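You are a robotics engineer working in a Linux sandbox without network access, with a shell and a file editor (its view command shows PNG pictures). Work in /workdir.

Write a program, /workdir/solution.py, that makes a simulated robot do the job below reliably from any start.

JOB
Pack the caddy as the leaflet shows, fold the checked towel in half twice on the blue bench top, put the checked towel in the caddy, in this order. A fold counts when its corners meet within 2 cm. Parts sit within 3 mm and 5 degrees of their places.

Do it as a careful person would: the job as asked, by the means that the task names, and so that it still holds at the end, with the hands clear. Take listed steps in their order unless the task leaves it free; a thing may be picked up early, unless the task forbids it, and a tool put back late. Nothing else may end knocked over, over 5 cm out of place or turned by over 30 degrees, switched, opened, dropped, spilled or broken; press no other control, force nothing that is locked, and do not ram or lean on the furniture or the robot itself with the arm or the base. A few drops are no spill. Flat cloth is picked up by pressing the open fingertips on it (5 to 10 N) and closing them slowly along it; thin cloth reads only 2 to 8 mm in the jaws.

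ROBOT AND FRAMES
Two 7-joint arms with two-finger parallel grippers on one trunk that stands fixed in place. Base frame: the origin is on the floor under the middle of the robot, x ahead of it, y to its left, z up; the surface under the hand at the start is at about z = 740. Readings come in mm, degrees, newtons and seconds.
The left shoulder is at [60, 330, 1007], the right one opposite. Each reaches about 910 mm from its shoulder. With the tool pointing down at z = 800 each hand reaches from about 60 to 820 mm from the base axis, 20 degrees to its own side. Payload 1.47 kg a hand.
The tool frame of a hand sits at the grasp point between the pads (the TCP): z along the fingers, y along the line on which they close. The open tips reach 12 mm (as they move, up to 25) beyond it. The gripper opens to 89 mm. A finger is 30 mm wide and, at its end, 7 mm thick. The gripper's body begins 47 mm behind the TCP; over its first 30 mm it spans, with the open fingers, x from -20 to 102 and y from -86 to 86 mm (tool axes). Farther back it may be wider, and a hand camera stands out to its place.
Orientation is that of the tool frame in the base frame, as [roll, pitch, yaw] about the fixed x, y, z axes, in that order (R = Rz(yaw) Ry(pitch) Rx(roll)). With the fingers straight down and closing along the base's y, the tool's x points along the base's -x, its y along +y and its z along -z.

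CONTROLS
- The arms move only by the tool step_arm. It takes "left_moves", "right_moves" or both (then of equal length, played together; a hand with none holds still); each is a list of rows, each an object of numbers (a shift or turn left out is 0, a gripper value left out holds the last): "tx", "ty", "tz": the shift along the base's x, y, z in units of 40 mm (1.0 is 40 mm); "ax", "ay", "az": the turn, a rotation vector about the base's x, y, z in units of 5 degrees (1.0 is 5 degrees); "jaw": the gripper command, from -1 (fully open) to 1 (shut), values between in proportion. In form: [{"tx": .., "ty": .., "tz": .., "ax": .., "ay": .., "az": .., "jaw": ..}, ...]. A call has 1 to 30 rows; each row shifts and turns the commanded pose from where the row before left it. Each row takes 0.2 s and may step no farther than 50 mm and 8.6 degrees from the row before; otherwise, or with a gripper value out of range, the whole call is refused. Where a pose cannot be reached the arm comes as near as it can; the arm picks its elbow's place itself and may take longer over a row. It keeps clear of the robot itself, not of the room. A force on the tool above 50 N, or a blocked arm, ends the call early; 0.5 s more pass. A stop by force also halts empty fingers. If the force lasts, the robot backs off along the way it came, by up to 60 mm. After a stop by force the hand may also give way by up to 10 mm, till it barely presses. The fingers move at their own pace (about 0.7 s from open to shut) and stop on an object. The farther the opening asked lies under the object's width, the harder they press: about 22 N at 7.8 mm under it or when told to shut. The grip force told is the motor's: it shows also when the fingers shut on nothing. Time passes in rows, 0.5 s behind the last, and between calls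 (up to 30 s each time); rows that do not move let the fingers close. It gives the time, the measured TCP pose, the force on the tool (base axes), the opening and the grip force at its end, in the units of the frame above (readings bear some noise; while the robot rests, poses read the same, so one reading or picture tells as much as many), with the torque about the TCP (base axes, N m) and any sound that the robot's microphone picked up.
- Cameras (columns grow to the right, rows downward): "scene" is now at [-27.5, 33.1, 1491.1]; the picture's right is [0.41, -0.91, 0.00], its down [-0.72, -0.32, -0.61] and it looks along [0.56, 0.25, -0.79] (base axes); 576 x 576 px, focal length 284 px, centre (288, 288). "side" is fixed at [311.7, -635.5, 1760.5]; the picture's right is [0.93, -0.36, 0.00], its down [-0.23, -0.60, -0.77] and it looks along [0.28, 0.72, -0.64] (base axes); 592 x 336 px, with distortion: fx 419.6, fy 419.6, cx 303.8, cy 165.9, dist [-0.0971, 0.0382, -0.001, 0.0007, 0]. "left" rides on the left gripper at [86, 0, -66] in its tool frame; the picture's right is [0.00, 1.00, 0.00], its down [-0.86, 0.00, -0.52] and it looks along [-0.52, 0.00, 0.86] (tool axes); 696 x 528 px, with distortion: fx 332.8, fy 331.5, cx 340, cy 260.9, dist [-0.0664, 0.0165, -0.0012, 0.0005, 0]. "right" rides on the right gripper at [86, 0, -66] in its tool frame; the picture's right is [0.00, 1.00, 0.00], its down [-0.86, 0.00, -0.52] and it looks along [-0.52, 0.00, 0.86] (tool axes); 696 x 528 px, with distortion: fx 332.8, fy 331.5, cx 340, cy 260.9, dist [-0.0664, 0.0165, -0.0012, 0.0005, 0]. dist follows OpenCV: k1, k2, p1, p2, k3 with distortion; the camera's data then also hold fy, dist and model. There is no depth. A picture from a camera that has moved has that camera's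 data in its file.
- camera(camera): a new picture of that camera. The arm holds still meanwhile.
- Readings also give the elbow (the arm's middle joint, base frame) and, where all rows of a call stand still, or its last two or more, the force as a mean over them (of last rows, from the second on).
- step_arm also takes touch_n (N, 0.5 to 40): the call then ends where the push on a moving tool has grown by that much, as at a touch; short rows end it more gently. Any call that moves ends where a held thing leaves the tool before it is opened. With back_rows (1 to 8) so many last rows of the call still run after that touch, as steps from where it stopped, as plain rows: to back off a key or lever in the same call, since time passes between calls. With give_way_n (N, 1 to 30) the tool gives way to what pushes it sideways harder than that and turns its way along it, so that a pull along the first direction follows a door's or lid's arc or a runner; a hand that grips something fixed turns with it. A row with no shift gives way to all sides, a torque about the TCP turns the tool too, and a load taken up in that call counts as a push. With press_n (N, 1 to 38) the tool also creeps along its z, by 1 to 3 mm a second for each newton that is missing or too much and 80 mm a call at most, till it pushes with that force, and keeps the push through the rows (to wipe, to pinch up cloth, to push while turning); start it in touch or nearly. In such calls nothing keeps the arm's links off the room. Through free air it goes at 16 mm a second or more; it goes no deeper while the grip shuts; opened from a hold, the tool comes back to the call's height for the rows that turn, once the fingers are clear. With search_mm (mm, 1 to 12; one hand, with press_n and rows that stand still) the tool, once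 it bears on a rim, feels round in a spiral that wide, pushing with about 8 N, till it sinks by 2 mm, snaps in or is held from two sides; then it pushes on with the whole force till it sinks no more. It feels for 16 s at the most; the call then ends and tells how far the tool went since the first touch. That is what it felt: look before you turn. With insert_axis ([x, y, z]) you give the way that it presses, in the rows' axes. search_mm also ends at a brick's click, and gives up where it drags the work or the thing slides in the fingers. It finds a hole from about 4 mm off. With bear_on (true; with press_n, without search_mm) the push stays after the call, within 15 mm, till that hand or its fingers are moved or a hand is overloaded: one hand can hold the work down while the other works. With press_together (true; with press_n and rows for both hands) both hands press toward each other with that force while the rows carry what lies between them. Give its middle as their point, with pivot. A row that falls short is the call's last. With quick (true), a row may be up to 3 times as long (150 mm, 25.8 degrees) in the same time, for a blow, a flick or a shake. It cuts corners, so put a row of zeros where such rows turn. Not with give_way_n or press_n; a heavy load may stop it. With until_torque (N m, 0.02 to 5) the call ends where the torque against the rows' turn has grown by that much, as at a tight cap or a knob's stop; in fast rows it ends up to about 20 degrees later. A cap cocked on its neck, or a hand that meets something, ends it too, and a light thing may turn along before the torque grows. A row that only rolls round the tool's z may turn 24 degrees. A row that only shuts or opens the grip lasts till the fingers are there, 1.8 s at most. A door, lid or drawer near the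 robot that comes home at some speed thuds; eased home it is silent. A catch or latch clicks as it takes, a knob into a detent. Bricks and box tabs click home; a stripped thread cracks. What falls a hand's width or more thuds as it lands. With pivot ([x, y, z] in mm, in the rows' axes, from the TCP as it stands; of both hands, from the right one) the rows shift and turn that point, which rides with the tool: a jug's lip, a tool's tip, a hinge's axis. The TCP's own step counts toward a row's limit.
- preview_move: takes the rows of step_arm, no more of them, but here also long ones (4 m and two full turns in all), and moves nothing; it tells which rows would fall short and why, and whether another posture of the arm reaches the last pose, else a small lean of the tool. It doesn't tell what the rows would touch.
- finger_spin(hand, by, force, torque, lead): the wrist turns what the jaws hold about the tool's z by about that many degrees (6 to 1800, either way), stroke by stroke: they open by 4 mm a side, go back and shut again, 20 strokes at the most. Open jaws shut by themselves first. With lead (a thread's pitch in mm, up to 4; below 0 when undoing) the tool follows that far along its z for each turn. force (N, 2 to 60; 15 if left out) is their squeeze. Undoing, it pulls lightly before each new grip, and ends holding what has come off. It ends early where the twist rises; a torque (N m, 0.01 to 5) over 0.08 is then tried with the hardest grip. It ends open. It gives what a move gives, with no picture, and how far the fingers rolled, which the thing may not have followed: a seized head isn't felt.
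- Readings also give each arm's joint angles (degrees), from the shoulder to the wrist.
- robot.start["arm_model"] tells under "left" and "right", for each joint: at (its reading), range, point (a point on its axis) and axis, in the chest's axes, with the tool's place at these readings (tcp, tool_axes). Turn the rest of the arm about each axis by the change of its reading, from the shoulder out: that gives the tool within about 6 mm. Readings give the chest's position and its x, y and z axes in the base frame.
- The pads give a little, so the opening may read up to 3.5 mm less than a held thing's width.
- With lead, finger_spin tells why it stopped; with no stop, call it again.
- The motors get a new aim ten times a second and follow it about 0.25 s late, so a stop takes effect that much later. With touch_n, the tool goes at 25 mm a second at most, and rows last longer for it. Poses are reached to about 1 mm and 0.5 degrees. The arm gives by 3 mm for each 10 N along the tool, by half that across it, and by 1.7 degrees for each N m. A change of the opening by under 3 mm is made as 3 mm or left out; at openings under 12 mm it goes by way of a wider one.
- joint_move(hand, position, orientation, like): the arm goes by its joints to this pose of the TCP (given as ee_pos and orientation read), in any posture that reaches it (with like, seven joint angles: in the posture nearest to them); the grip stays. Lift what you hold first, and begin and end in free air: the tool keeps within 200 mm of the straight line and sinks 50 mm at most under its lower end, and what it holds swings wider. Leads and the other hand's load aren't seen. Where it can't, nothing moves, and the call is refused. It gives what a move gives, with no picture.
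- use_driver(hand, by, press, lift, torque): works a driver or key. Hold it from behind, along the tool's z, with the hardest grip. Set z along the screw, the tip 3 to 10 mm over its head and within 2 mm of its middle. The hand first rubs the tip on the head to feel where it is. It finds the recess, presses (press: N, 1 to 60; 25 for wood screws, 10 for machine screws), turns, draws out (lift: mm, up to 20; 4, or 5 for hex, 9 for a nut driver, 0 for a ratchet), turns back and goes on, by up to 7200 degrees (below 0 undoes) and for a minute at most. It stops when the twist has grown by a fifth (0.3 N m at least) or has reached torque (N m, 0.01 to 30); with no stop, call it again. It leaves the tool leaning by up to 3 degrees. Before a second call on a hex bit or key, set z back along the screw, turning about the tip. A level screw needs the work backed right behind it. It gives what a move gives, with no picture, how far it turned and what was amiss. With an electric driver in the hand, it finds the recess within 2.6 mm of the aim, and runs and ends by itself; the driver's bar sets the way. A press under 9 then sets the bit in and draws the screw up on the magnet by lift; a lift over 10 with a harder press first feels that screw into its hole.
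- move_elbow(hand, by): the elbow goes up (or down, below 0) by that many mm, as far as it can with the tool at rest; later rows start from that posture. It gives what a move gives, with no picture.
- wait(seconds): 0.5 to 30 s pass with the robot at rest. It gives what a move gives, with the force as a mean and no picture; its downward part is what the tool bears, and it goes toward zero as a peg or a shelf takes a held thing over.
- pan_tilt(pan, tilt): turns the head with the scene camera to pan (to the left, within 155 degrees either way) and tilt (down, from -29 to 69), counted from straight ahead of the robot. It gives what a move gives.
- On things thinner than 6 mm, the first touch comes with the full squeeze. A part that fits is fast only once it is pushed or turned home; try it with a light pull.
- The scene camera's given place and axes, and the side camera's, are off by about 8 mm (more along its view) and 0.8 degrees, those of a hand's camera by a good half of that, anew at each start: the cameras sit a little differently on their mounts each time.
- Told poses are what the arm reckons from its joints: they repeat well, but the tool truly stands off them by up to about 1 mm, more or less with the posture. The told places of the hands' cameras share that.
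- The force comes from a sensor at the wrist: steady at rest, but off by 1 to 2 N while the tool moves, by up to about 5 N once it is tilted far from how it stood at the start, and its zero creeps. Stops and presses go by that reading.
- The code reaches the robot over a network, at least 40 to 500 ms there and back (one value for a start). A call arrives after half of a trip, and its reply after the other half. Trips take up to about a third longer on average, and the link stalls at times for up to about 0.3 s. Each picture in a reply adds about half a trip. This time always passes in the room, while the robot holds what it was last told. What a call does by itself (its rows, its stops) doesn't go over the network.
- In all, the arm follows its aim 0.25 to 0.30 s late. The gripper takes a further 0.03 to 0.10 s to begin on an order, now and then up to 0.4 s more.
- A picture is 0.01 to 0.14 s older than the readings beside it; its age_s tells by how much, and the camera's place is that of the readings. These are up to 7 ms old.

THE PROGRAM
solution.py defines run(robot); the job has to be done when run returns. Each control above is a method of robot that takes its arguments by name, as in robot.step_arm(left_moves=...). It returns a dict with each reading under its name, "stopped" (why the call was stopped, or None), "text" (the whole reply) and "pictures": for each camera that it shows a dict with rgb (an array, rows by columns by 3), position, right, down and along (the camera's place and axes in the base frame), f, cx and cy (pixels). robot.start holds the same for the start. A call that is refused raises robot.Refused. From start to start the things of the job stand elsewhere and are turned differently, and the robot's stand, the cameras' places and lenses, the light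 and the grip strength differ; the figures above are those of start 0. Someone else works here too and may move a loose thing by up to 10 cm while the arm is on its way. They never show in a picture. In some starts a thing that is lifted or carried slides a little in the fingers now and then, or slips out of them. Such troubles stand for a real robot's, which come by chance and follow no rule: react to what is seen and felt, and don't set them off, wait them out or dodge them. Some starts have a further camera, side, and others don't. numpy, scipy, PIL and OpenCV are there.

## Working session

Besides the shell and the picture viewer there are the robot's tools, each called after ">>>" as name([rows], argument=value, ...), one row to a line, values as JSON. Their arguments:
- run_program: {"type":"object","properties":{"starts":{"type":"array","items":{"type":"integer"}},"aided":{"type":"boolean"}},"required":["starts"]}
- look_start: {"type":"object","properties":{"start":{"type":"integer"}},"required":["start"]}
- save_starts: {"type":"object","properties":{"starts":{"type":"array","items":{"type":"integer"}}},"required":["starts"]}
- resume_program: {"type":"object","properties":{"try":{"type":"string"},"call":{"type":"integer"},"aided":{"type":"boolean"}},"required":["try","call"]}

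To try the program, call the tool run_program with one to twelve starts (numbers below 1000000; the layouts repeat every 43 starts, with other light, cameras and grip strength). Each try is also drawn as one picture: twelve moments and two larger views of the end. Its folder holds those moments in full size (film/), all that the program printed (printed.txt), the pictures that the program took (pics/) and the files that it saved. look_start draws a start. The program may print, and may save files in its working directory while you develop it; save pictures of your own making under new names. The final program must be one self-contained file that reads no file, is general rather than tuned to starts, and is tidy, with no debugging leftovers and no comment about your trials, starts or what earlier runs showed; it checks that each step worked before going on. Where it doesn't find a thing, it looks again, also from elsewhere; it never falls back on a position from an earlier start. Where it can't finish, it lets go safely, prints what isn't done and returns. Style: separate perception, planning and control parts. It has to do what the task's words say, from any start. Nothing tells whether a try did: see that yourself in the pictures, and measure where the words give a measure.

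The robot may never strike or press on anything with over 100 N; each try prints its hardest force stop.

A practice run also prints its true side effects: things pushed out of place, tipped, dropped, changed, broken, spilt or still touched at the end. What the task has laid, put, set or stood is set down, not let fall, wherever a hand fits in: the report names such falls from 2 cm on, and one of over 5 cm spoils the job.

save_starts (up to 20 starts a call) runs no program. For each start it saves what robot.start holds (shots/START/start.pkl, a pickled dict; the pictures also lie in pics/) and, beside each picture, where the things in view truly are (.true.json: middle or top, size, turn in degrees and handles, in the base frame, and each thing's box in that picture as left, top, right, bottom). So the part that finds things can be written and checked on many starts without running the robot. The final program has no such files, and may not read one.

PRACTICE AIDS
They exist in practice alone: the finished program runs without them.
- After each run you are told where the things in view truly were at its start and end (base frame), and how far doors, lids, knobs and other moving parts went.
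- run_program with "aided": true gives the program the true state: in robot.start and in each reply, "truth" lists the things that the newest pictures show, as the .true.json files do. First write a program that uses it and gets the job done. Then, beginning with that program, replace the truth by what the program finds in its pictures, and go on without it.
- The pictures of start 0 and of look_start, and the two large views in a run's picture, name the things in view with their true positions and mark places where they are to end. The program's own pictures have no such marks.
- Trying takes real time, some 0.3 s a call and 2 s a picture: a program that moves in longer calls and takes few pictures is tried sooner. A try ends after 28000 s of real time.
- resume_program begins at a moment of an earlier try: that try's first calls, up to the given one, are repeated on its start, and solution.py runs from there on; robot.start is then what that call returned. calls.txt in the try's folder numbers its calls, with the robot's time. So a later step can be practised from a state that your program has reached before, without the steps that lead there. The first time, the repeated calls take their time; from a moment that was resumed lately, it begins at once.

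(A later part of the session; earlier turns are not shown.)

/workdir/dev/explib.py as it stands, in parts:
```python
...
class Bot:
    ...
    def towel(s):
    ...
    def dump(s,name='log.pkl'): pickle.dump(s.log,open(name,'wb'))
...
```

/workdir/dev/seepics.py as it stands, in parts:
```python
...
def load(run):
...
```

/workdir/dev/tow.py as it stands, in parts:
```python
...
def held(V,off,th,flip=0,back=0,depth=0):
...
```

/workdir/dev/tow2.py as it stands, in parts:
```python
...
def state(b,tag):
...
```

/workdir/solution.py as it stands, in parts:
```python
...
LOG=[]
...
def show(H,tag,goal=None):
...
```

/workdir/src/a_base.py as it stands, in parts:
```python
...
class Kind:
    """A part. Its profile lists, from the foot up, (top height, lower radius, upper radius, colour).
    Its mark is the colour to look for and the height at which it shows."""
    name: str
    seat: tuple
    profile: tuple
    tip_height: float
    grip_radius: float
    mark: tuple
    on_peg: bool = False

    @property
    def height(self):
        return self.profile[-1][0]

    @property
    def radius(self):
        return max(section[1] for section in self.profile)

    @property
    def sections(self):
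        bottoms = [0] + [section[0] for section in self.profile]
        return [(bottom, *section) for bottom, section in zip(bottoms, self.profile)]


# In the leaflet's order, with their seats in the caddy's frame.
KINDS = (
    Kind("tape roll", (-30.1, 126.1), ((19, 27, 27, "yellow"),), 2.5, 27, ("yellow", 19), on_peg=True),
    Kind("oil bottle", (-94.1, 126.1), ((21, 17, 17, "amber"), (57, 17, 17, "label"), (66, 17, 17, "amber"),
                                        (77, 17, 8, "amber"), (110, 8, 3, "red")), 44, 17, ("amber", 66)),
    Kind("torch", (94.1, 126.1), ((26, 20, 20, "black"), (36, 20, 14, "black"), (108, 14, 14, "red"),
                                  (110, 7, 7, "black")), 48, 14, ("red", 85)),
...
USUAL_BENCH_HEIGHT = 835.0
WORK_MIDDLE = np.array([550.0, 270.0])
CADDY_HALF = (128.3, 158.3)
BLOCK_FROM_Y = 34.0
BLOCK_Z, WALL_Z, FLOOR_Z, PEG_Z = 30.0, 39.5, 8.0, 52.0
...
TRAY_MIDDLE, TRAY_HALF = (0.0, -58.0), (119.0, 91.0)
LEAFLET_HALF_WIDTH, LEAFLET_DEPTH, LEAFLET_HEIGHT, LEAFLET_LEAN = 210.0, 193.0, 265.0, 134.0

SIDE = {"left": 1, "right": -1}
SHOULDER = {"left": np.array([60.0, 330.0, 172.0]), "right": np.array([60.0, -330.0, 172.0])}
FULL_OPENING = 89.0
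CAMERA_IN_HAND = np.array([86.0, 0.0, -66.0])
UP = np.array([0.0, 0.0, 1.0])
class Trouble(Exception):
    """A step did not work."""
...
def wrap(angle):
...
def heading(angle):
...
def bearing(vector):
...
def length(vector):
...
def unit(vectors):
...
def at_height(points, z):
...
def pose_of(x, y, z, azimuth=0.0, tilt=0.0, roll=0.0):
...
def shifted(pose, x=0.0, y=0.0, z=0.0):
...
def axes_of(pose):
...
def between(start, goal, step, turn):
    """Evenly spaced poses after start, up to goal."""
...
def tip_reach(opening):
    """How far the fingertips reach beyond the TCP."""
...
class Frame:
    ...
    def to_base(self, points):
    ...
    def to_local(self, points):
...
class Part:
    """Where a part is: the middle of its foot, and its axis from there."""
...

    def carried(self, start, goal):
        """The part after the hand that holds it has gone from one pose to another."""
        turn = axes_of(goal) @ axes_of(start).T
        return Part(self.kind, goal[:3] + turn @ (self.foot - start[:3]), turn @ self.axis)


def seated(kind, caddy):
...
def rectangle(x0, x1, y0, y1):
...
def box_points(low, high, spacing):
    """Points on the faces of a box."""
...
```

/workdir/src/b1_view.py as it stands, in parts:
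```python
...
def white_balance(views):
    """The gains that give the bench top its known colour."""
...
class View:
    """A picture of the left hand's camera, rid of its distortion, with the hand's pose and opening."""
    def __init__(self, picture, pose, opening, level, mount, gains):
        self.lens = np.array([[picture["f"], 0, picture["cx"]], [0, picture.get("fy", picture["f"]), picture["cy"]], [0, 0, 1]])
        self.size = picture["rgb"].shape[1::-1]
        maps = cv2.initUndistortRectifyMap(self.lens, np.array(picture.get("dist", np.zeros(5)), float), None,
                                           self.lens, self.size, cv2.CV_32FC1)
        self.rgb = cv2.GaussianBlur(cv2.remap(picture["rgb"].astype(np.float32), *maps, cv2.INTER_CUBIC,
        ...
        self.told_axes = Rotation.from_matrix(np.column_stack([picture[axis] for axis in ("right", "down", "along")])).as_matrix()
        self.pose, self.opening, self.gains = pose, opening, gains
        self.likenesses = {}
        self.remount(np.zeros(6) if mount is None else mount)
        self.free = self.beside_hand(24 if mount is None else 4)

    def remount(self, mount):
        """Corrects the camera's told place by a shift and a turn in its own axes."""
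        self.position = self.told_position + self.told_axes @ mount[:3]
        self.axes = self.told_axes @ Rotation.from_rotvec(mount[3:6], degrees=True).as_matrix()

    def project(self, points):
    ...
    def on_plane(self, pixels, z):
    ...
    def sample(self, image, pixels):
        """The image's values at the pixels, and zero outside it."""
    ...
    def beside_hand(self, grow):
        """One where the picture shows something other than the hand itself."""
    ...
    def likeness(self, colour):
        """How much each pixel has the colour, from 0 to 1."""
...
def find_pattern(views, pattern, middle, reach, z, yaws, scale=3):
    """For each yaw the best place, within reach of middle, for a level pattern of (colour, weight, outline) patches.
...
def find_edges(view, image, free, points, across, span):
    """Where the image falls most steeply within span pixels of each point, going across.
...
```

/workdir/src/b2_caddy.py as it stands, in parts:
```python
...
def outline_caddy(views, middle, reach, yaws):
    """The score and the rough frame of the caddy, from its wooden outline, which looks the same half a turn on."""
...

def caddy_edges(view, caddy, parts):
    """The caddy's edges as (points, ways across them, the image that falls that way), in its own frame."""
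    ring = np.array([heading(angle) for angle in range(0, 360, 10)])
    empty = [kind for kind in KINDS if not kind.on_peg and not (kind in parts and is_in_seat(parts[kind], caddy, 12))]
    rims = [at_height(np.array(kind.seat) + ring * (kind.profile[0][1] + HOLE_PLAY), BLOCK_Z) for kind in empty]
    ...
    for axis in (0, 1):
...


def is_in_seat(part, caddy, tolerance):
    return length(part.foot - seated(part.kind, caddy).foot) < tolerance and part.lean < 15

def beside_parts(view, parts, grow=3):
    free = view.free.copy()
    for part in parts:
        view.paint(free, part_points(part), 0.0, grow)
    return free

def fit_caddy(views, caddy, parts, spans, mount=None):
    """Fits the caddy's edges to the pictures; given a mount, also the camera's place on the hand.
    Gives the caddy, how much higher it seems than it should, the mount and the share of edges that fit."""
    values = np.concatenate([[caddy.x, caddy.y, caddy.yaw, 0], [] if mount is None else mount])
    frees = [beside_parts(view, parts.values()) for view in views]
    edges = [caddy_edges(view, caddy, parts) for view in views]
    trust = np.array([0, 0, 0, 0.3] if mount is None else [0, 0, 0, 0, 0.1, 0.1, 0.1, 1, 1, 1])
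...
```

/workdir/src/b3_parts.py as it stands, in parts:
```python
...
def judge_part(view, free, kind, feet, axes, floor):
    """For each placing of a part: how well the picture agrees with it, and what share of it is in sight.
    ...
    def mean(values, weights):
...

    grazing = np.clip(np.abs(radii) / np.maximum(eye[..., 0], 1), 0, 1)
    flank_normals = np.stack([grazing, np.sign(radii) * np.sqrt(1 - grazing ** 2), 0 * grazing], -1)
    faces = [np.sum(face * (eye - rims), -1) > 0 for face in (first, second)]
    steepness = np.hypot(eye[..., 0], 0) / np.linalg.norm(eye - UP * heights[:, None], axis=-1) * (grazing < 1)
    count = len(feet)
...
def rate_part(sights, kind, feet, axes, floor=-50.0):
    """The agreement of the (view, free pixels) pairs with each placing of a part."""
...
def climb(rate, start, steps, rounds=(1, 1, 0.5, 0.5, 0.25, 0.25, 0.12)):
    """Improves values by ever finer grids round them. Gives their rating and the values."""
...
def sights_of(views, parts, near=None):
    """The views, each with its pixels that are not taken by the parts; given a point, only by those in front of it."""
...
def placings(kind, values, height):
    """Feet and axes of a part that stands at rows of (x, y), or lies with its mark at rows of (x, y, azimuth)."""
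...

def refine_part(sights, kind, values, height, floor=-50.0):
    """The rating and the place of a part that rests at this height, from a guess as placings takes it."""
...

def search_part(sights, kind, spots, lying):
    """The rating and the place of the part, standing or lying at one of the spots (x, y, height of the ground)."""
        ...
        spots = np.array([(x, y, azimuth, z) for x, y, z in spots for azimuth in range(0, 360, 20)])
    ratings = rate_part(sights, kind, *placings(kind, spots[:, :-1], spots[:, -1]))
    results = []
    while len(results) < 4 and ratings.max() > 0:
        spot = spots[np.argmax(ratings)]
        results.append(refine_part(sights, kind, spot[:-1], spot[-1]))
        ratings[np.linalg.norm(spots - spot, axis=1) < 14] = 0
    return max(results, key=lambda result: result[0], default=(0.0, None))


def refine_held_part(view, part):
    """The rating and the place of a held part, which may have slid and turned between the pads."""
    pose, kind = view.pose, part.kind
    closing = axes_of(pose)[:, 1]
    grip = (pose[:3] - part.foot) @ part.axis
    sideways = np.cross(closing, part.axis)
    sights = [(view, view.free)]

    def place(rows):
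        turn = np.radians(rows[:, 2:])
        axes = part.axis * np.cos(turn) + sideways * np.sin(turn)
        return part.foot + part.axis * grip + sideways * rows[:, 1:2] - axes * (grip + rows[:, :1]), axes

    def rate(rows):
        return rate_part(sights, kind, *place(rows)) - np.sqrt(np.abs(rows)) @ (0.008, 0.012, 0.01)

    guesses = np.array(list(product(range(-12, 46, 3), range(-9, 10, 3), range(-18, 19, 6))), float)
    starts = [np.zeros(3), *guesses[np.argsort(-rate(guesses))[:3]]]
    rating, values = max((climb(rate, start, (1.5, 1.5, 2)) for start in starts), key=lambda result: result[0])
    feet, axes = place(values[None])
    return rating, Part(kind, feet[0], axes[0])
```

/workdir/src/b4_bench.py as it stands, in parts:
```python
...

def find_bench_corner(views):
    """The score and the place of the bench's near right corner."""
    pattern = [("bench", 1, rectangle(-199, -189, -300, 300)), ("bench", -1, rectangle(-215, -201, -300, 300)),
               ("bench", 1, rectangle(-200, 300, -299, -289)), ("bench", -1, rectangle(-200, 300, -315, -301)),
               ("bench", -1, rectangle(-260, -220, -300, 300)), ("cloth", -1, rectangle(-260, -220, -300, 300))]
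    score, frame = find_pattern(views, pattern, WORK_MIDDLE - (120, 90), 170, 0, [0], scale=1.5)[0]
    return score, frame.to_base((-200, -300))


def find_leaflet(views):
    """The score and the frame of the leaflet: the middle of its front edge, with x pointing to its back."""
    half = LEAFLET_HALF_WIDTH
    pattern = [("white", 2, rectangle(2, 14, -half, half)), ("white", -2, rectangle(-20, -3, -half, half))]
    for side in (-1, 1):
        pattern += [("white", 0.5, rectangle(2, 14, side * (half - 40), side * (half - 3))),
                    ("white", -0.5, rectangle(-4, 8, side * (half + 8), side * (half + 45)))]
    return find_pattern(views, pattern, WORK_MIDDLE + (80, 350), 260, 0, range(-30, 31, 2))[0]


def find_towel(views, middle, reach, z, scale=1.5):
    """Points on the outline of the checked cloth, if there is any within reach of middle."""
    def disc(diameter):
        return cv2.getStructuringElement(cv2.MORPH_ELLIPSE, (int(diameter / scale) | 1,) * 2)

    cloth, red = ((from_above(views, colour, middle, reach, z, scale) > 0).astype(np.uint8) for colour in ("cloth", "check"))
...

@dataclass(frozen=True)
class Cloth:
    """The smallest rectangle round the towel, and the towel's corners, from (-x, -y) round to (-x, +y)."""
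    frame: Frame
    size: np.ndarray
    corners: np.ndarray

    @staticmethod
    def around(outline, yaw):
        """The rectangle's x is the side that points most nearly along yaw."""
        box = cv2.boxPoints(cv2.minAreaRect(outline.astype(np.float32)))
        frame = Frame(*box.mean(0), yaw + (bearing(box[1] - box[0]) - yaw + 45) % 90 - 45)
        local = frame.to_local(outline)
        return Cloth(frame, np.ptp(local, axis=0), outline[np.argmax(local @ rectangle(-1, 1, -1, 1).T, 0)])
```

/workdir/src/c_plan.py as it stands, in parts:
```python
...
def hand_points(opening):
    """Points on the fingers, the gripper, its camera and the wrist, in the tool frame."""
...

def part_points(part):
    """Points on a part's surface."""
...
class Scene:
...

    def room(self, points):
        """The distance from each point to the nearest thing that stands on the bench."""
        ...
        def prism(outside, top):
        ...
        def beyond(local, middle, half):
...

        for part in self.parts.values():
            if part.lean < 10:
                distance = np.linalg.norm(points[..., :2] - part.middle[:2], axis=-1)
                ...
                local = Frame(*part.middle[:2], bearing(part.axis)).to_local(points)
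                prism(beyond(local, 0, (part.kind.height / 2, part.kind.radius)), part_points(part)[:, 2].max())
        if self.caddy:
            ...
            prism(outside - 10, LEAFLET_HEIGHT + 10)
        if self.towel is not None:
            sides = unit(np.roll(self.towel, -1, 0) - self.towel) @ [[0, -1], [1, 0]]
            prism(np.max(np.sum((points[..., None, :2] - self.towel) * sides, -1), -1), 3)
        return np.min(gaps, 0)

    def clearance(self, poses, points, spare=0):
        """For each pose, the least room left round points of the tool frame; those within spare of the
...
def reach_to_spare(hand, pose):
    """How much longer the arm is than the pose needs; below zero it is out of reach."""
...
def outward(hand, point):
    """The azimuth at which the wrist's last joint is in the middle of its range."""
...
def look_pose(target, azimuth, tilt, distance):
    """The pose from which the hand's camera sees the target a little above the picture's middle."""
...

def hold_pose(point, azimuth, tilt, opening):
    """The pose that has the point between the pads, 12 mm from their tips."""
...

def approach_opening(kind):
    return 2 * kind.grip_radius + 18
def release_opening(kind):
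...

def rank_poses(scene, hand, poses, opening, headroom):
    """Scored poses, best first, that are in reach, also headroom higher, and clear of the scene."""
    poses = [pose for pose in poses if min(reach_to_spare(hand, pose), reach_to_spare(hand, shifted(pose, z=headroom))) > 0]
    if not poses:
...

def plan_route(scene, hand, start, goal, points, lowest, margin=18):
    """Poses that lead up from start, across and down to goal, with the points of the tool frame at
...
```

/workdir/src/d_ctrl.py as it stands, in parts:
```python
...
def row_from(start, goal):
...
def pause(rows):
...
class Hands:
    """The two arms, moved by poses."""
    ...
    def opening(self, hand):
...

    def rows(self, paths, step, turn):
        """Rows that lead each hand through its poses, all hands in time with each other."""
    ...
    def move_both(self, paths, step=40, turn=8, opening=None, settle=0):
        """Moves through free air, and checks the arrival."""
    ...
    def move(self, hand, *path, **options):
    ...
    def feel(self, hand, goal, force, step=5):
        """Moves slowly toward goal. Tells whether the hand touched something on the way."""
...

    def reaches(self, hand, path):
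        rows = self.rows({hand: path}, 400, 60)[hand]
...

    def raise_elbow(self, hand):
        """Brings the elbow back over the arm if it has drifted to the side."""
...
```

```bash
cd /workdir; python - <<'EOF'
# ---------------- base
s=open('src/a_base.py').read()
s=s.replace('''FULL_OPENING = 89.0
''','''FULL_OPENING, TIP_LENGTH = 89.0, 24.5
''')
s=s.replace('''SIDE = {''','''TOWEL_Z, OVERHANG = 1.5, 20.0

SIDE = {''')
s=s.replace('''    def carried(self''','''    @property
    def lying(self):
        return self.lean > 45

    @property
    def points(self):
        """Points on the rims of its sections."""
        across = unit(np.cross(self.axis, [0.6, 0.8, 0.01]))
        ring = heading(np.arange(0, 360, 30)).T @ [across, np.cross(self.axis, across)]
        return np.concatenate([self.foot + self.axis * height + ring * radius for bottom, top, lower, upper, _ in self.kind.sections
                               for height, radius in ((bottom, lower), (top, upper))])

    @property
    def ground(self):
        return self.foot[2] - self.kind.radius * self.lying

    def carried(self''')
open('src/a_base.py','w').write(s)

# ---------------- view
s=open('src/b1_view.py').read()
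s=s.replace('''        self.pose, self.opening, self.gains = pose, opening, gains
        self.likenesses = {}
        self.remount(np.zeros(6) if mount is None else mount)
        self.free = self.beside_hand(24 if mount is None else 4)
''','''        self.pose, self.opening, self.gains = pose, opening, gains
        self.likenesses = {}
        self.calibrate(mount)

    def calibrate(self, mount):
        """Takes the mount as known, or as unknown if it is None."""
        self.remount(np.zeros(6) if mount is None else mount)
        self.free = self.beside_hand(24 if mount is None else 4)
''')
open('src/b1_view.py','w').write(s)

# ---------------- caddy
s=open('src/b2_caddy.py').read()
s=s.replace('''def caddy_edges(view, caddy, parts):''','''def caddy_edges(view, caddy, packed):''')
s=s.replace('''not kind.on_peg and not (kind in parts and is_in_seat(parts[kind], caddy, 12))]''','''not kind.on_peg and kind not in packed]''')
a=s.index('def is_in_seat'); b=s.index('def beside_parts'); s=s[:a]+s[b:]
s=s.replace('part_points(part)','part.points')
s=s.replace('def fit_caddy(views, caddy, parts, spans, mount=None):','def fit_caddy(views, scene, spans, mount=None):')
s=s.replace('''    values = np.concatenate([[caddy.x''','''    caddy = scene.caddy
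    values = np.concatenate([[caddy.x''')
s=s.replace('beside_parts(view, parts.values())','beside_parts(view, scene.parts)').replace('caddy_edges(view, caddy, parts) for','caddy_edges(view, caddy, scene.packed) for')
open('src/b2_caddy.py','w').write(s)

# ---------------- parts
s=open('src/b3_parts.py').read()
s=s.replace("np.hypot(eye[..., 0], 0)","eye[..., 0]")
a=s.index('def refine_part'); b=s.index('def search_part')
s=s[:a]+'''def refine_part(sights, part, floor=-50.0):
    """The rating and the better place of a part that rests at its present height."""
    kind = part.kind
    guess = [*(part.foot + part.axis * kind.mark[1])[:2], bearing(part.axis)] if part.lying else part.foot[:2]
    rating, values = climb(lambda rows: rate_part(sights, kind, *placings(kind, rows, part.ground), floor),
                           np.array(guess), (2, 2, 5)[:len(guess)])
    feet, axes = placings(kind, values[None], part.ground)
    return rating, Part(kind, feet[0], axes[0])


def share_in_sight(sights, part, floor=-50.0):
    return max(judge_part(view, free, part.kind, part.foot[None], part.axis[None], floor)[1][0] for view, free in sights)


'''+s[b:]
s=s.replace('''    ratings = rate_part(sights, kind, *placings(kind, spots[:, :-1], spots[:, -1]))
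''','''    feet, axes = placings(kind, spots[:, :-1], spots[:, -1])
    ratings = rate_part(sights, kind, feet, axes)
''')
s=s.replace('''        spot = spots[np.argmax(ratings)]
        results.append(refine_part(sights, kind, spot[:-1], spot[-1]))
        ratings[np.linalg.norm(spots - spot, axis=1) < 14] = 0
''','''        best = np.argmax(ratings)
        results.append(refine_part(sights, Part(kind, feet[best], axes[best])))
        ratings[np.linalg.norm(spots - spots[best], axis=1) < 14] = 0
''')
a=s.index('def refine_held_part')
s=s[:a]+'''def refine_held_part(view, part):
    """The rating and the place of a held part, which may have slid and turned between the pads."""
    grip = (view.pose[:3] - part.foot) @ part.axis
    sideways = np.cross(axes_of(view.pose)[:, 1], part.axis)

    def place(rows):
        slide, shift, turn = np.pad(rows, ((0, 0), (0, 3 - rows.shape[1]))).T[..., None]
        axes = part.axis * np.cos(np.radians(turn)) + sideways * np.sin(np.radians(turn))
        return part.foot + part.axis * grip + sideways * shift - axes * (grip + slide), axes

    def rate(rows):
        return rate_part([(view, view.free)], part.kind, *place(rows))

    def search(steps, *ranges):
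        guesses = np.array(list(product(*ranges)), float)
        return max((climb(rate, guess, steps) for guess in guesses[np.argsort(-rate(guesses))[:3]]), key=lambda result: result[0])

    near = np.array(list(product((-1.5, 0, 1.5), repeat=2)))
    slides, shifts = range(-12, int(part.kind.height - grip) + 20, 3), range(-9, 10, 3)
    fits = [(rate(near).max(), np.zeros(2)), search((1.5, 1.5), slides, shifts),
            search((1.5, 1.5, 2), slides, shifts, range(-30, 31, 6))]
    rating, values = max(zip(fits, (0, 0.1, 0.27)), key=lambda item: item[0][0] - item[1])[0]
    feet, axes = place(values[None])
    return rating, Part(part.kind, feet[0], axes[0])
'''
open('src/b3_parts.py','w').write(s)

# ---------------- bench
s=open('src/b4_bench.py').read()
a=s.index('def find_bench_corner'); b=s.index('def find_leaflet')
s=s[:a]+'''def find_bench_corner(views):
    """The bench's near right corner, if its edges show. Their paint may be worn, so brightness has the last word."""
    near, right = -200, -300
    pattern = [("bench", 1, rectangle(near, near + 12, right, 400)), ("bench", -1, rectangle(near - 15, near, right, 400)),
               ("bench", -1, rectangle(near - 70, near - 20, right, 400)), ("cloth", -1, rectangle(near - 70, near - 20, right, 400)),
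               ("bench", 1, rectangle(near, 300, right, right + 12)), ("bench", -1, rectangle(near, 300, right - 15, right))]
    corner = find_pattern(views, pattern, WORK_MIDDLE - (120, 90), 150, 0, [0])[0][1].to_base((near, right))
    for axis, channels, worn in ((0, (1, 1, 1), 10), (1, (0, 0, 1), 0)):
        across = -np.eye(3)[axis]
        points = at_height(corner, 0) + across * worn + np.arange(20, 700, 4)[:, None] * np.eye(3)[1 - axis]
        places = []
        for view in views:
            bare = view.free * (cv2.dilate(view.likeness("check"), np.ones((9, 9))) < 0.5)
            pixels, _, found, _ = find_edges(view, view.rgb @ np.float32(channels), bare.astype(np.float32), points,
                                             np.tile(across, (len(points), 1)), 9)
            places.extend(view.on_plane(pixels[found], 0)[:, axis])
        agreeing = np.abs(np.subtract.outer(places, places)) < 1.5
        if len(places) < 20 or agreeing.sum(1).max() < 20:
            return None
        corner[axis] = np.mean(np.array(places)[agreeing[agreeing.sum(1).argmax()]])
    return corner


'''+s[b:]
open('src/b4_bench.py','w').write(s)

# ---------------- plan
s=open('src/c_plan.py').read()
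a=s.index('def part_points'); b=s.index('    def room(self')
s=s[:a]+'''@dataclass
class Scene:
    """What is known of the bench, and how much room there is over it."""
    corner: np.ndarray = None
    caddy: Frame = None
    leaflet: Frame = None
    towel: Cloth = None
    loose: dict = field(default_factory=dict)
    packed: list = field(default_factory=list)

    @property
    def parts(self):
        return [*self.loose.values(), *(seated(kind, self.caddy) for kind in self.packed)]

    def without(self, kind):
        return replace(self, loose={other: part for other, part in self.loose.items() if other != kind})

    def spots(self, spacing):
        """A grid over the bench, with the height of what a part would rest on."""
        grid = np.stack(np.meshgrid(*(np.arange(low, low + size, spacing) for low, size in zip(self.corner, BENCH_SIZE))), -1)
        spots = at_height(grid.reshape(-1, 2), 0.0)
        if self.towel:
            spots[np.all(np.abs(self.towel.frame.to_local(spots)) < self.towel.size / 2, 1), 2] = TOWEL_Z
        local = self.caddy.to_local(spots)
        inside = np.all(np.abs(local) < CADDY_HALF, 1)
        spots[inside, 2] = np.where(local[inside, 1] > BLOCK_FROM_Y, BLOCK_Z, FLOOR_Z)
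        local = self.leaflet.to_local(spots)
        return spots[(local[:, 0] < 0) | (np.abs(local[:, 1]) > LEAFLET_HALF_WIDTH)]

'''+s[b:]
s=s.replace("for part in self.parts.values():\n            if part.lean < 10:","for part in self.parts:\n            if not part.lying:")
s=s.replace("part_points(part)[:, 2].max()","part.points[:, 2].max()")
a=s.index('        if self.towel is not None:'); b=s.index('        return np.min(gaps, 0)')
s=s[:a]+'''        if self.towel:
            prism(beyond(self.towel.frame.to_local(points), 0, self.towel.size / 2), 3)
'''+s[b:]
a=s.index('def hold_pose'); b=s.index('def approach_opening')
s=s[:a]+'''def holding_pose(part, azimuth, tilt):
    """The pose that has the part between the pads, 12 mm from their tips. The fingers' lowest corner is at
    a standing part's tip height, or under a lying part's axis; then the azimuth snaps to that axis."""
    kind, lean = part.kind, np.radians(tilt)
    corner = 12 * np.cos(lean) + 15 * abs(np.sin(lean))
    if part.lying:
        azimuth += (bearing(part.axis) - azimuth + 90) % 180 - 90
        point = at_height(part.foot + part.axis * (kind.tip_height + 17), part.ground + max(2.5, kind.radius - 15) + corner)
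    else:
        point = part.foot + part.axis * (kind.tip_height + corner)
    pose = pose_of(*point, azimuth, tilt)
    pose[:3] -= axes_of(pose)[:, 2] * (tip_reach(2 * kind.grip_radius) - 12)
    return pose


def standing_pose(part, grasp, foot, azimuth):
    """The pose, at this azimuth, that stands the part which is held at grasp on foot."""
    in_hand = part.axis @ axes_of(grasp)
    pose = pose_of(0, 0, 0, azimuth, np.degrees(np.arctan2(in_hand[0], -in_hand[2])))
    pose[:3] = foot - part.carried(grasp, pose).foot
    return pose


'''+s[b:]
a=s.index('def rank_poses'); b=s.index('def plan_route')
s=s[:a]+'''def rank_poses(scene, poses, opening, headroom):
    """The left hand's poses that are in reach, also headroom higher, and clear of the scene, as (score, pose), best first."""
    poses = [pose for pose in poses if abs(pose[3] - outward("left", pose)) < 160
             and min(reach_to_spare("left", pose), reach_to_spare("left", shifted(pose, z=headroom))) > 0]
    if not poses:
        return []
    room = scene.clearance(poses, hand_points(opening), spare=1)
    scored = [(min(gap, 16) - 0.02 * abs(pose[3] - outward("left", pose)) + 0.05 * min(reach_to_spare("left", pose), 60)
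               - 0.1 * abs(pose[4]), pose) for gap, pose in zip(room, poses) if gap > 4]
    return sorted(scored, key=lambda item: -item[0])


def azimuths(point, step=10):
    return outward("left", point) + np.arange(-140, 141, step)


def rank_grasps(scene, part, tilt):
    others = scene.without(part.kind)
    if 0 < part.ground < FLOOR_Z / 2:
        others = replace(others, towel=None)
    choices = outward("left", part.middle) + np.array([-180, 0, 180]) if part.lying else azimuths(part.foot)
    return rank_poses(others, [holding_pose(part, azimuth, tilt) for azimuth in choices], approach_opening(part.kind), 90)


def plan_transfers(scene, part, feet):
    """The ways to take a part and stand it on one of the feet, as (grasp, release, part as set down), best first."""
    plans = []
    for tilt in (-25, -15, 52, 60, 70) if part.lying else (0, 15, 30, 42, 52, 60):
        for (score, grasp), foot in product(rank_grasps(scene, part, tilt)[:2], feet):
            poses = [standing_pose(part, grasp, foot, azimuth) for azimuth in azimuths(foot)]
            if -45 < poses[0][4] < 80:
                plans += [(score + more, grasp, release, Part(part.kind, foot)) for more, release
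                          in rank_poses(scene.without(part.kind), poses, release_opening(part.kind), 110)[:2]]
    return [plan[1:] for plan in sorted(plans, key=lambda plan: -plan[0])]


def free_spots(scene, count=3):
    """Roomy places within easy reach where a part can wait, well apart from each other."""
    spots = scene.spots(20)
    spots = spots[(spots[:, 2] < FLOOR_Z) & np.all(spots[:, :2] > scene.corner + 70, 1)]
    scores = np.minimum(replace(scene, towel=None).room(at_height(spots, 15)), 130) - 15 * (spots[:, 2] > 0)
    scores -= 0.4 * np.abs(np.linalg.norm(spots[:, :2] - SHOULDER["left"][:2], axis=1) - 470)
    if scene.towel:
        inside = np.min(scene.towel.size / 2 - np.abs(scene.towel.frame.to_local(spots)), 1)
        scores[(inside > -40) & (inside < 70)] = -np.inf
    chosen = []
    for _ in range(count):
        chosen.append(spots[np.argmax(scores)])
        scores[np.linalg.norm(spots - chosen[-1], axis=1) < 90] = -np.inf
    return chosen


def plan_turn_over(scene, part):
    """The ways to lay a lying part down at a free spot with its top toward the arm, from where it can be stood up."""
    plans = []
    for tilt in (0, 20, 40, 55, -20):
        for (score, grasp), spot in product(rank_grasps(scene, part, tilt)[:1], free_spots(scene)):
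            axis = at_height(-heading(outward("left", spot)), 0)
            goal = Part(part.kind, spot + UP * part.kind.radius - axis * part.kind.height / 2, axis)
            for whole_turn in (-360, 0, 360):
                azimuth = grasp[3] + wrap(bearing(axis) - bearing(part.axis)) + whole_turn
                plans += [(score + more, grasp, release, goal) for more, release in rank_poses(
                    scene.without(part.kind), [holding_pose(goal, azimuth, tilt)], approach_opening(part.kind), 90)]
    return [plan[1:] for plan in sorted(plans, key=lambda plan: -plan[0])]


def plan_packing(scene, kind):
    """The part to move next so as to pack this kind, and the ways to move it: into its seat, or else
    to a free spot, or else a neighbour out of the way."""
    part, seat = scene.loose[kind], [seated(kind, scene.caddy).foot]
    plans = plan_transfers(scene, part, seat)
    if plans:
        return part, plans
    if min(length(part.middle[:2] - spot[:2]) for spot in free_spots(scene.without(kind))) > 40 or part.lying:
        plans = plan_transfers(scene, part, free_spots(scene)) or (part.lying and plan_turn_over(scene, part))
        if plans:
            return part, plans
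    for other in sorted(scene.without(kind).loose.values(), key=lambda other: length(other.middle - part.middle)):
        cleared = scene.without(other.kind)
        if any(rank_grasps(cleared, part, tilt) for tilt in (0, 30, 52)):
            plans = plan_transfers(scene, other, free_spots(scene))
            if plans:
                return other, plans
    raise Trouble(f"there is no way to move the {kind.name}")


'''+s[b:]
s+='''
def tips_at(point, z, azimuth, roll=0.0):
    """The pose that has the shut fingertips at this place."""
    pose = pose_of(*point[:2], z, azimuth, 0, roll)
    pose[:3] -= axes_of(pose)[:, 2] * TIP_LENGTH
    return pose


def plan_first_fold(towel, corner):
    """Both hands pinch the towel's middle line near its ends and lift it, so that the halves hang side by side,
    and lay them down with the right end over the bench's edge. Gives the paths of both hands by stage."""
    left, right = towel.corners[2:].mean(0), towel.corners[:2].mean(0)
    half = length(left - right) / 2 - 25
    start = np.array([*(left + right) / 2, bearing(left - right) - 90])
    goal = np.array([corner[0] + 179, corner[1] - OVERHANG + half + 25, 0])

    def paths(stations):
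        return {hand: [tips_at(place[:2] + side * half * heading(place[2] + 90), z, place[2] - side * 90) for place, z in stations]
                for hand, side in SIDE.items()}

    def along(stations):
        return paths([(goal + (x, 0, 0), z) for x, z in stations])

    return {"approach": paths([(start, 100), (start, 14)]), "touch": paths([(start, -16)]), "peel": paths([(start, 30)]),
            "lift": paths([(place, 160) for place in np.linspace(start, goal + (60, 0, 0), 5)]),
            "lay": along([(75, 135), (55, 105), (-35, 20), (-75, 8)]), "leave": along([(-115, 10), (-115, 150)])}


def plan_second_fold(strip, corner):
    """The right hand takes the strip's overhanging end and turns it over onto the other end. Gives its paths by stage."""
    right, left = strip.frame.to_base([(0, -strip.size[1] / 2), (0, strip.size[1] / 2)])
    start = np.array([right[0], corner[1] - 1.5])
    way = unit(left - right)
    goal = left - way * (start[1] - right[1] + 8)
    turns = np.linspace(0, np.pi, 25)[1:]
    return {"approach": [tips_at(start - (0, 56), 60, 0, 60), tips_at(start - (0, 46), 10, 0, 60)], "grasp": [tips_at(start, 0, 0, 60)],
            "fold": [tips_at(start + (goal - start) * (1 - np.cos(turn)) / 2, 85 * np.sin(turn) + 12 * turn / np.pi, 0,
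                             60 - 72 * turn / np.pi) for turn in turns],
            "leave": [tips_at(goal + way * 35, 12, 0, -6), tips_at(goal + way * 20, 100, 0)]}


def plan_packet_grasp(packet, corner):
    """The left hand takes the folded towel's loose end, which hangs over the bench's near edge. Gives its paths by stage."""
    def path(stations):
        return [tips_at((corner[0] + x, packet.frame.y), z, -90, roll) for x, z, roll in stations]

    return {"approach": path([(64, 150, 0), (-16, 90, 45), (-46, 30, 56), (-41, 8, 56)]), "grasp": path([(-1, 0, 56)]),
            "lift": path([(9, 40, 45), (64, 130, 22), (124, 215, 0)])}


def plan_packet_laying(scene, hanging):
    """The paths, by stage, that lay the hanging towel along the caddy's tray."""
    middle, plans = scene.caddy.to_base(TRAY_MIDDLE), []
    ahead = outward("left", middle)
    for way, side in product((scene.caddy.yaw, scene.caddy.yaw + 180), (1, -1)):
        azimuth = ahead + wrap(way + side * 90 - ahead)

        def path(stations):
            return [tips_at(middle + heading(way) * along, FLOOR_Z + z, azimuth, side * roll) for along, z, roll in stations]

        curve = [(-95 + 153 * gone, 11 + (hanging - 11) * high, 5 + 20 * min(1, 1.5 * high))
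                 for gone, high in ((0, 1.05), (0.25, 0.9), (0.5, 0.7), (0.75, 0.42), (0.9, 0.22), (1, 0))]
        plan = {"hover": path([(-95, hanging + 45, 25)]), "lay": path(curve), "leave": path([(84, 15, 5), (88, 36, 5), (88, 110, 0)])}
        poses = sum(plan.values(), [])
        spare = min(reach_to_spare("left", pose) for pose in poses)
        room = scene.clearance(poses, hand_points(30), spare=1).min()
        if spare > 0 and abs(azimuth - ahead) < 150:
            plans.append((min(spare, 30) + 4 * min(room, 12) - 0.1 * abs(azimuth - ahead) - 8 * np.cos(np.radians(way - ahead)), plan))
    if not plans:
        raise Trouble("the tray is out of reach")
    return max(plans, key=lambda plan: plan[0])[1]
'''
open('src/c_plan.py','w').write(s)
s=open('src/a_base.py').read()
s=s.replace("WORK_MIDDLE =","BENCH_SIZE = (810.0, 1080.0)\nWORK_MIDDLE =")
open('src/a_base.py','w').write(s)

# ---------------- control
s=open('src/d_ctrl.py').read()
a=s.index('    def reaches'); b=s.index('    def raise_elbow'); s=s[:a]+'''    def shut(self, hands, start, end, step, **options):
        """Closes the jaws slowly from one opening to another, and then grips."""
        self.grip(hands, [*np.arange(start, end, -step), 0, 0, 0, 0], **options)

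    def holds(self, hand):
        return self.state[f"{hand}_gripper_force"] > 4 and self.opening(hand) > 1

    def push_home(self, hand, radius):
        """Presses down and feels round for a hole, and then lets the hand give way to what is left of the side load."""
        self.play({hand: pause(3)}, press_n=10, search_mm=radius, insert_axis=[0, 0, -1])
        self.play({hand: pause(3)}, give_way_n=2)

    def put_down(self, hand):
        """Lowers what the hand holds till it rests, lets it go and rises."""
        if self.holds(hand):
            pose = self.pose(hand)
            self.feel(hand, pose_of(*pose[:2], TIP_LENGTH + 3, *pose[3:]), 3)
        self.grip([hand], [min(self.opening(hand) + 20, FULL_OPENING)] * 3)
        pose = self.pose(hand)
        rise = max(170 - pose[2], 0)
        inward = -heading(outward(hand, pose)) * max(-reach_to_spare(hand, shifted(pose, z=rise)), 0)
        self.play(self.rows({hand: [shifted(pose, z=rise / 2), shifted(pose, *inward, rise)]}, 20, 8))

'''+s[b:]
s=s.replace('''    def rows(self''','''    def picture(self):
        return self.robot.camera(camera="left")["pictures"]["left"]

    def rows(self''')
open('src/d_ctrl.py','w').write(s)
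EOF
cat > src/e_job.py <<'EOF'
# ======================================================================================
# The job: keeping the scene up to date
# ======================================================================================

RIGHT_REST = pose_of(330, -480, 300, -20)
OVERVIEW = (pose_of(400, 620, 345, 25, 36), pose_of(450, 300, 325, 0, 40), pose_of(430, 20, 325, -15, 36),
            pose_of(350, 170, 300, -10, 15))
OTHER_OVERVIEW = (pose_of(420, 60, 260, -70, 20), pose_of(600, 60, 240, -20, 42), pose_of(600, 300, 330, 10, 42),
                  pose_of(400, 400, 270, 70, 15), pose_of(370, 720, 330, 60, 25))
SURE, LIKELY = 0.72, 0.5


class Lookout:
    """Carries the left hand's camera round and keeps the scene up to date with what it sees."""

    def __init__(self, hands):
        self.hands, self.scene = hands, Scene()
        self.mount, self.gains = None, np.ones(3)

    def look(self):
        hands = self.hands
        return View(hands.picture(), hands.pose("left"), hands.opening("left"), hands.level, self.mount, self.gains)

    def go(self, goal, opening):
        """Takes the empty left hand over everything to goal."""
        route = plan_route(self.scene, "left", self.hands.pose("left"), goal, hand_points(opening), 125)
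        self.hands.move("left", *route, opening=opening)

    def look_from(self, poses):
        """Pictures from those of the poses that the hand gets to."""
        views = []
        for pose in poses:
            try:
                self.go(pose, FULL_OPENING)
            except Trouble:
                continue
            views.append(self.look())
        if not views:
            raise Trouble("the camera could not be brought into place")
        return views

    def look_down_on(self, point, turns, distance, tilt=21):
        """Pictures of a point from above, at these turns from the arm's own direction."""
        poses = []
        for turn in turns:
            choices = [look_pose(point, outward("left", point) + turn, steeper, distance) for steeper in (tilt, tilt + 12, tilt + 24, tilt + 36)]
            poses += [pose for pose in choices if reach_to_spare("left", pose) > 0
                      and self.scene.clearance([pose], hand_points(FULL_OPENING))[0] > 20][:1]
        return self.look_from(poses)

    def survey(self):
        """Finds the things of the job, and the camera's place on the hand."""
        scene, views = self.scene, []
        for poses in (OVERVIEW, OTHER_OVERVIEW, OVERVIEW):
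            views += self.look_from(poses)
            self.gains[:] = white_balance(views[1:3] or views)
            try:
                self.calibrate(views)
            except Trouble as trouble:
                print(f"Looking again: {trouble}.")
                views = views if self.mount is None else []
                continue
            scene.corner = find_bench_corner(views)
            if scene.corner is not None:
                break
        else:
            raise Trouble("the bench and the caddy were not found")
        outline = find_towel(views, WORK_MIDDLE, 420, TOWEL_Z)
        scene.towel = None if outline is None else Cloth.around(outline, 0)
        self.find_parts(views, KINDS, scene.spots(4))

    def calibrate(self, views):
        """Finds the leaflet and the caddy, and then the camera's mount from several sides of the caddy."""
        scene = self.scene
        score, scene.leaflet = find_leaflet(views)
        if score < 0.35:
            raise Trouble("the leaflet was not found")
        _, rough = outline_caddy(views, WORK_MIDDLE + (-100, 330), 300, range(0, 180, 3))
        nearest = min(views, key=lambda view: length(view.position[:2] - rough.origin))
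        scene.caddy, _, mount, quality = max((fit_caddy([nearest], Scene(caddy=replace(rough, yaw=rough.yaw + turn)),
                                                        (20, 14, 10, 6, 4), np.zeros(6)) for turn in (0, 180)), key=lambda fit: fit[3])
        if quality < 0.5:
            raise Trouble("the caddy was not found")
        block = at_height(scene.caddy.to_base((0, 90)), BLOCK_Z)
        close = [nearest] + sum((self.look_down_on(block, [turn], 230, tilt) for turn, tilt in ((95, 0), (0, 35), (-95, 0))), [])
        for spans in ((20, 14, 10, 6), (6, 4, 3, 2)):
            scene.caddy, rise, mount, quality = fit_caddy(close, scene, spans, mount)
            for view in views + close:
                view.calibrate(mount)
        if quality < 0.6:
            raise Trouble("the pictures of the caddy do not agree")
        self.mount = mount
        if abs(rise) > 4:
            self.hands.level += rise
            raise Trouble("the bench is at another height")

    def find_parts(self, views, kinds, spots, enough=SURE):
        """Looks for loose parts at the spots. The plain white one comes last, as labels look like it."""
        scene = self.scene
        for kind in sorted(kinds, key=lambda kind: kind.mark[0] == "white"):
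            scene.loose.pop(kind, None)
            sights = sights_of(views, scene.parts)
            rating, part = search_part(sights, kind, spots, lying=False)
            if rating < enough:
                rating, part = max((rating, part), search_part(sights, kind, spots, lying=True), key=lambda result: result[0])
            if rating > LIKELY:
                scene.loose[kind] = part

    def search_for(self, kind, near=None):
        """Looks for a part that has gone missing: round a place, then all over the bench, then from elsewhere."""
        spots = self.scene.spots(4)
        if near is not None:
            views = self.look_down_on(at_height(near, 20), (35, -35), 300)
            self.follow_caddy(views)
            self.find_parts(views, [kind], spots[np.linalg.norm(spots[:, :2] - near[:2], axis=1) < 200], enough=np.inf)
        for poses in (OVERVIEW, OTHER_OVERVIEW):
            if kind not in self.scene.loose:
                views = self.look_from(poses)
                self.follow_caddy(views)
                self.note_packed(views, [kind])
                if kind in self.scene.packed:
                    return
                self.find_parts(views, [kind], self.scene.spots(4), enough=np.inf)
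        if kind not in self.scene.loose:
            raise Trouble(f"the {kind.name} is nowhere to be seen")

    def follow_caddy(self, views, held=None):
        """Finds the caddy at or near its last place. Tells whether it did."""
        scene = replace(self.scene, loose={**self.scene.loose, **({held.kind: held} if held else {})})
        caddy, _, _, quality = fit_caddy(views, scene, (10, 5, 3, 2))
        if quality < 0.6:
            _, rough = outline_caddy(views, scene.caddy.origin, 130, scene.caddy.yaw + np.arange(-45, 46, 3))
            caddy, _, _, quality = fit_caddy(views, replace(scene, caddy=rough), (16, 10, 5, 3, 2))
        if quality >= 0.6:
            self.scene.caddy = caddy
        return quality >= 0.6

    def follow_parts(self, views):
        """Looks again for the loose parts that should show in the pictures and do not."""
        scene = self.scene
        for kind, part in list(scene.loose.items()):
            sights = sights_of(views, scene.without(kind).parts, part.middle)
            if share_in_sight(sights, part) > 0.7 and refine_part(sights, part)[0] < 0.4:
                spots = scene.spots(4)
                self.find_parts(views, [kind], spots[np.linalg.norm(spots - part.middle, axis=1) < 150], enough=np.inf)

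    def note_packed(self, views, kinds):
        """Notes for each of the kinds whether it sits in its seat, rather than over it or elsewhere."""
        scene = self.scene
        for kind in kinds:
            part = seated(kind, scene.caddy)
            sights = sights_of(views, [other for other in scene.parts if other.kind != kind], part.middle)
            rating, found = refine_part(sights, part, BLOCK_Z)
            perched = refine_part(sights, Part(kind, part.foot + UP * (BLOCK_Z - FLOOR_Z)), BLOCK_Z)[0]
            sits = rating > max(0.4, perched - 0.03) and length(found.foot - part.foot) < 4.5
            scene.packed[:] = [other for other in scene.packed if other != kind] + [kind] * sits
            if sits:
                scene.loose.pop(kind, None)

    def measure_towel(self, near, yaw, z=4.0):
        """The rectangle round the towel, from pictures that show all of it; looks all over the bench if need be."""
        for _ in range(3):
            ahead = outward("left", near)
            views = self.look_down_on(at_height(near - 30 * heading(0), z), [np.clip(-ahead, -50, 50)], 400)
            outline = find_towel(views, near, 330, z)
            if outline is None:
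                outline = find_towel(self.look_from(OVERVIEW), WORK_MIDDLE, 520, z)
                if outline is None:
                    break
            elif shows_all_round(views, outline, z):
                return Cloth.around(outline, yaw)
            else:
                near = Cloth.around(outline, yaw).frame.origin
                views += self.look_down_on(at_height(near, z), (-60, 60), 400)
                outline = find_towel(views, near, 330, z)
                if shows_all_round(views, outline, z):
                    return Cloth.around(outline, yaw)
            near = Cloth.around(outline, yaw).frame.origin
        raise Trouble("the towel is not to be seen as a whole")


# ======================================================================================
# The job: packing
# ======================================================================================

class Packer:
    """Brings the parts into their seats with the left hand."""

    def __init__(self, hands, lookout):
        self.hands, self.lookout, self.scene = hands, lookout, lookout.scene
        self.last_seen = {}

    def pack_all(self):
        """Packs the parts in the leaflet's order, and then checks them all together."""
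        for _ in range(2):
            for kind in KINDS:
                self.pack(kind)
            views = self.lookout.look_down_on(at_height(self.scene.caddy.to_base((0, 95)), BLOCK_Z), (35, -35), 300)
            self.lookout.follow_caddy(views)
            self.lookout.note_packed(views, KINDS)
            if len(self.scene.packed) == len(KINDS):
                return

    def pack(self, kind):
        failures = 0
        for _ in range(12):
            if kind in self.scene.packed or failures > 5:
                return
            try:
                if kind in self.scene.loose:
                    part, plans = plan_packing(self.scene, kind)
                    self.transfer(part, *plans[failures // 2 * 3 % len(plans)])
                else:
                    self.lookout.search_for(kind, self.last_seen.pop(kind, None))
            except Trouble as trouble:
                print(f"Packing the {kind.name}: {trouble}.")
                failures += 1
                self.hands.put_down("left")

    def transfer(self, part, grasp, release, goal):
        """Moves a part, unless it turns out to be elsewhere than planned."""
        hands, kind = self.hands, part.kind
        into_seat = length(goal.foot - seated(kind, self.scene.caddy).foot) < 1
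        part = self.approach(part, grasp)
        if part is None:
            return
        part, grasp = self.take(part, holding_pose(part, grasp[3], grasp[4]))
        try:
            if into_seat:
                self.seat(part, grasp, release[3])
            else:
                self.set_down(part, grasp, release, goal)
        finally:
            self.last_seen[kind] = part.carried(grasp, hands.pose("left")).middle
        hands.grip(["left"], [release_opening(kind)] * 3)
        hands.move("left", shifted(hands.pose("left"), z=headroom(goal) + 10), step=20)
        views = [self.lookout.look()]
        if into_seat and self.lookout.follow_caddy(views):
            self.lookout.note_packed(views, [kind])

    def approach(self, part, grasp):
        """Hovers over the part and looks at it closely. Gives the part, if it is where it was thought to be."""
        scene, lookout, kind = self.scene, self.lookout, part.kind
        self.hands.raise_elbow("left")
        lookout.go(shifted(grasp, z=headroom(part)), approach_opening(kind))
        views = [lookout.look()]
        before = dict(scene.loose)
        lookout.follow_parts(views)
        rating, found = refine_part(sights_of(views, scene.without(kind).parts, part.middle), scene.loose.get(kind, part))
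        self.last_seen[kind] = part.middle
        if rating < 0.4:
            scene.loose.pop(kind, None)
            return None
        scene.loose[kind] = found
        unchanged = all(length(other.foot - before[other.kind].foot) < 9 for other in scene.loose.values())
        return found if unchanged and found.lying == part.lying else None

    def take(self, part, grasp):
        """Grasps the part. Gives the part as it then is, and the hand's pose."""
        hands, kind = self.hands, part.kind
        del self.scene.loose[kind]
        hands.move("left", shifted(grasp, z=headroom(part) - 8), step=15)
        if hands.feel("left", grasp, 6) and hands.pose("left")[2] > grasp[2] + 4:
            raise Trouble("the fingers met something on their way down")
        hands.shut(["left"], approach_opening(kind) - 5, 2 * kind.grip_radius - 5, 5)
        if not -7 < hands.opening("left") - 2 * kind.grip_radius < 4:
            raise Trouble("the fingers did not close on it")
        grasp = hands.pose("left")
        closing = axes_of(grasp)[:, 1]
        return Part(kind, part.foot + closing * ((grasp[:3] - part.foot) @ closing), part.axis), grasp

    def carry(self, part, grasp, goal):
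        """Takes the held part to the pose goal, low but with room for it to slide down in the fingers."""
        hands = self.hands
        body = np.concatenate([part.points, part.points - part.axis * 12])
        points = np.concatenate([hand_points(hands.opening("left")), (body - grasp[:3]) @ axes_of(grasp)])
        hands.move("left", *plan_route(self.scene, "left", hands.pose("left"), goal, points, 18), step=30)
        if not hands.holds("left"):
            raise Trouble("it slipped out")

    def inspect(self, part, grasp):
        """Looks at the held part. Gives it as it is now, the hand's pose and the picture."""
        view = self.lookout.look()
        return refine_held_part(view, part.carried(grasp, view.pose))[1], view.pose, view

    def seat(self, part, grasp, azimuth):
        """Brings the held part over its seat and pushes it home."""
        hands, scene, kind = self.hands, self.scene, part.kind
        depth = BLOCK_Z - FLOOR_Z

        def seated_pose():
            return standing_pose(part, grasp, seated(kind, scene.caddy).foot, azimuth)

        for radius in (6, 6, 8, 10):
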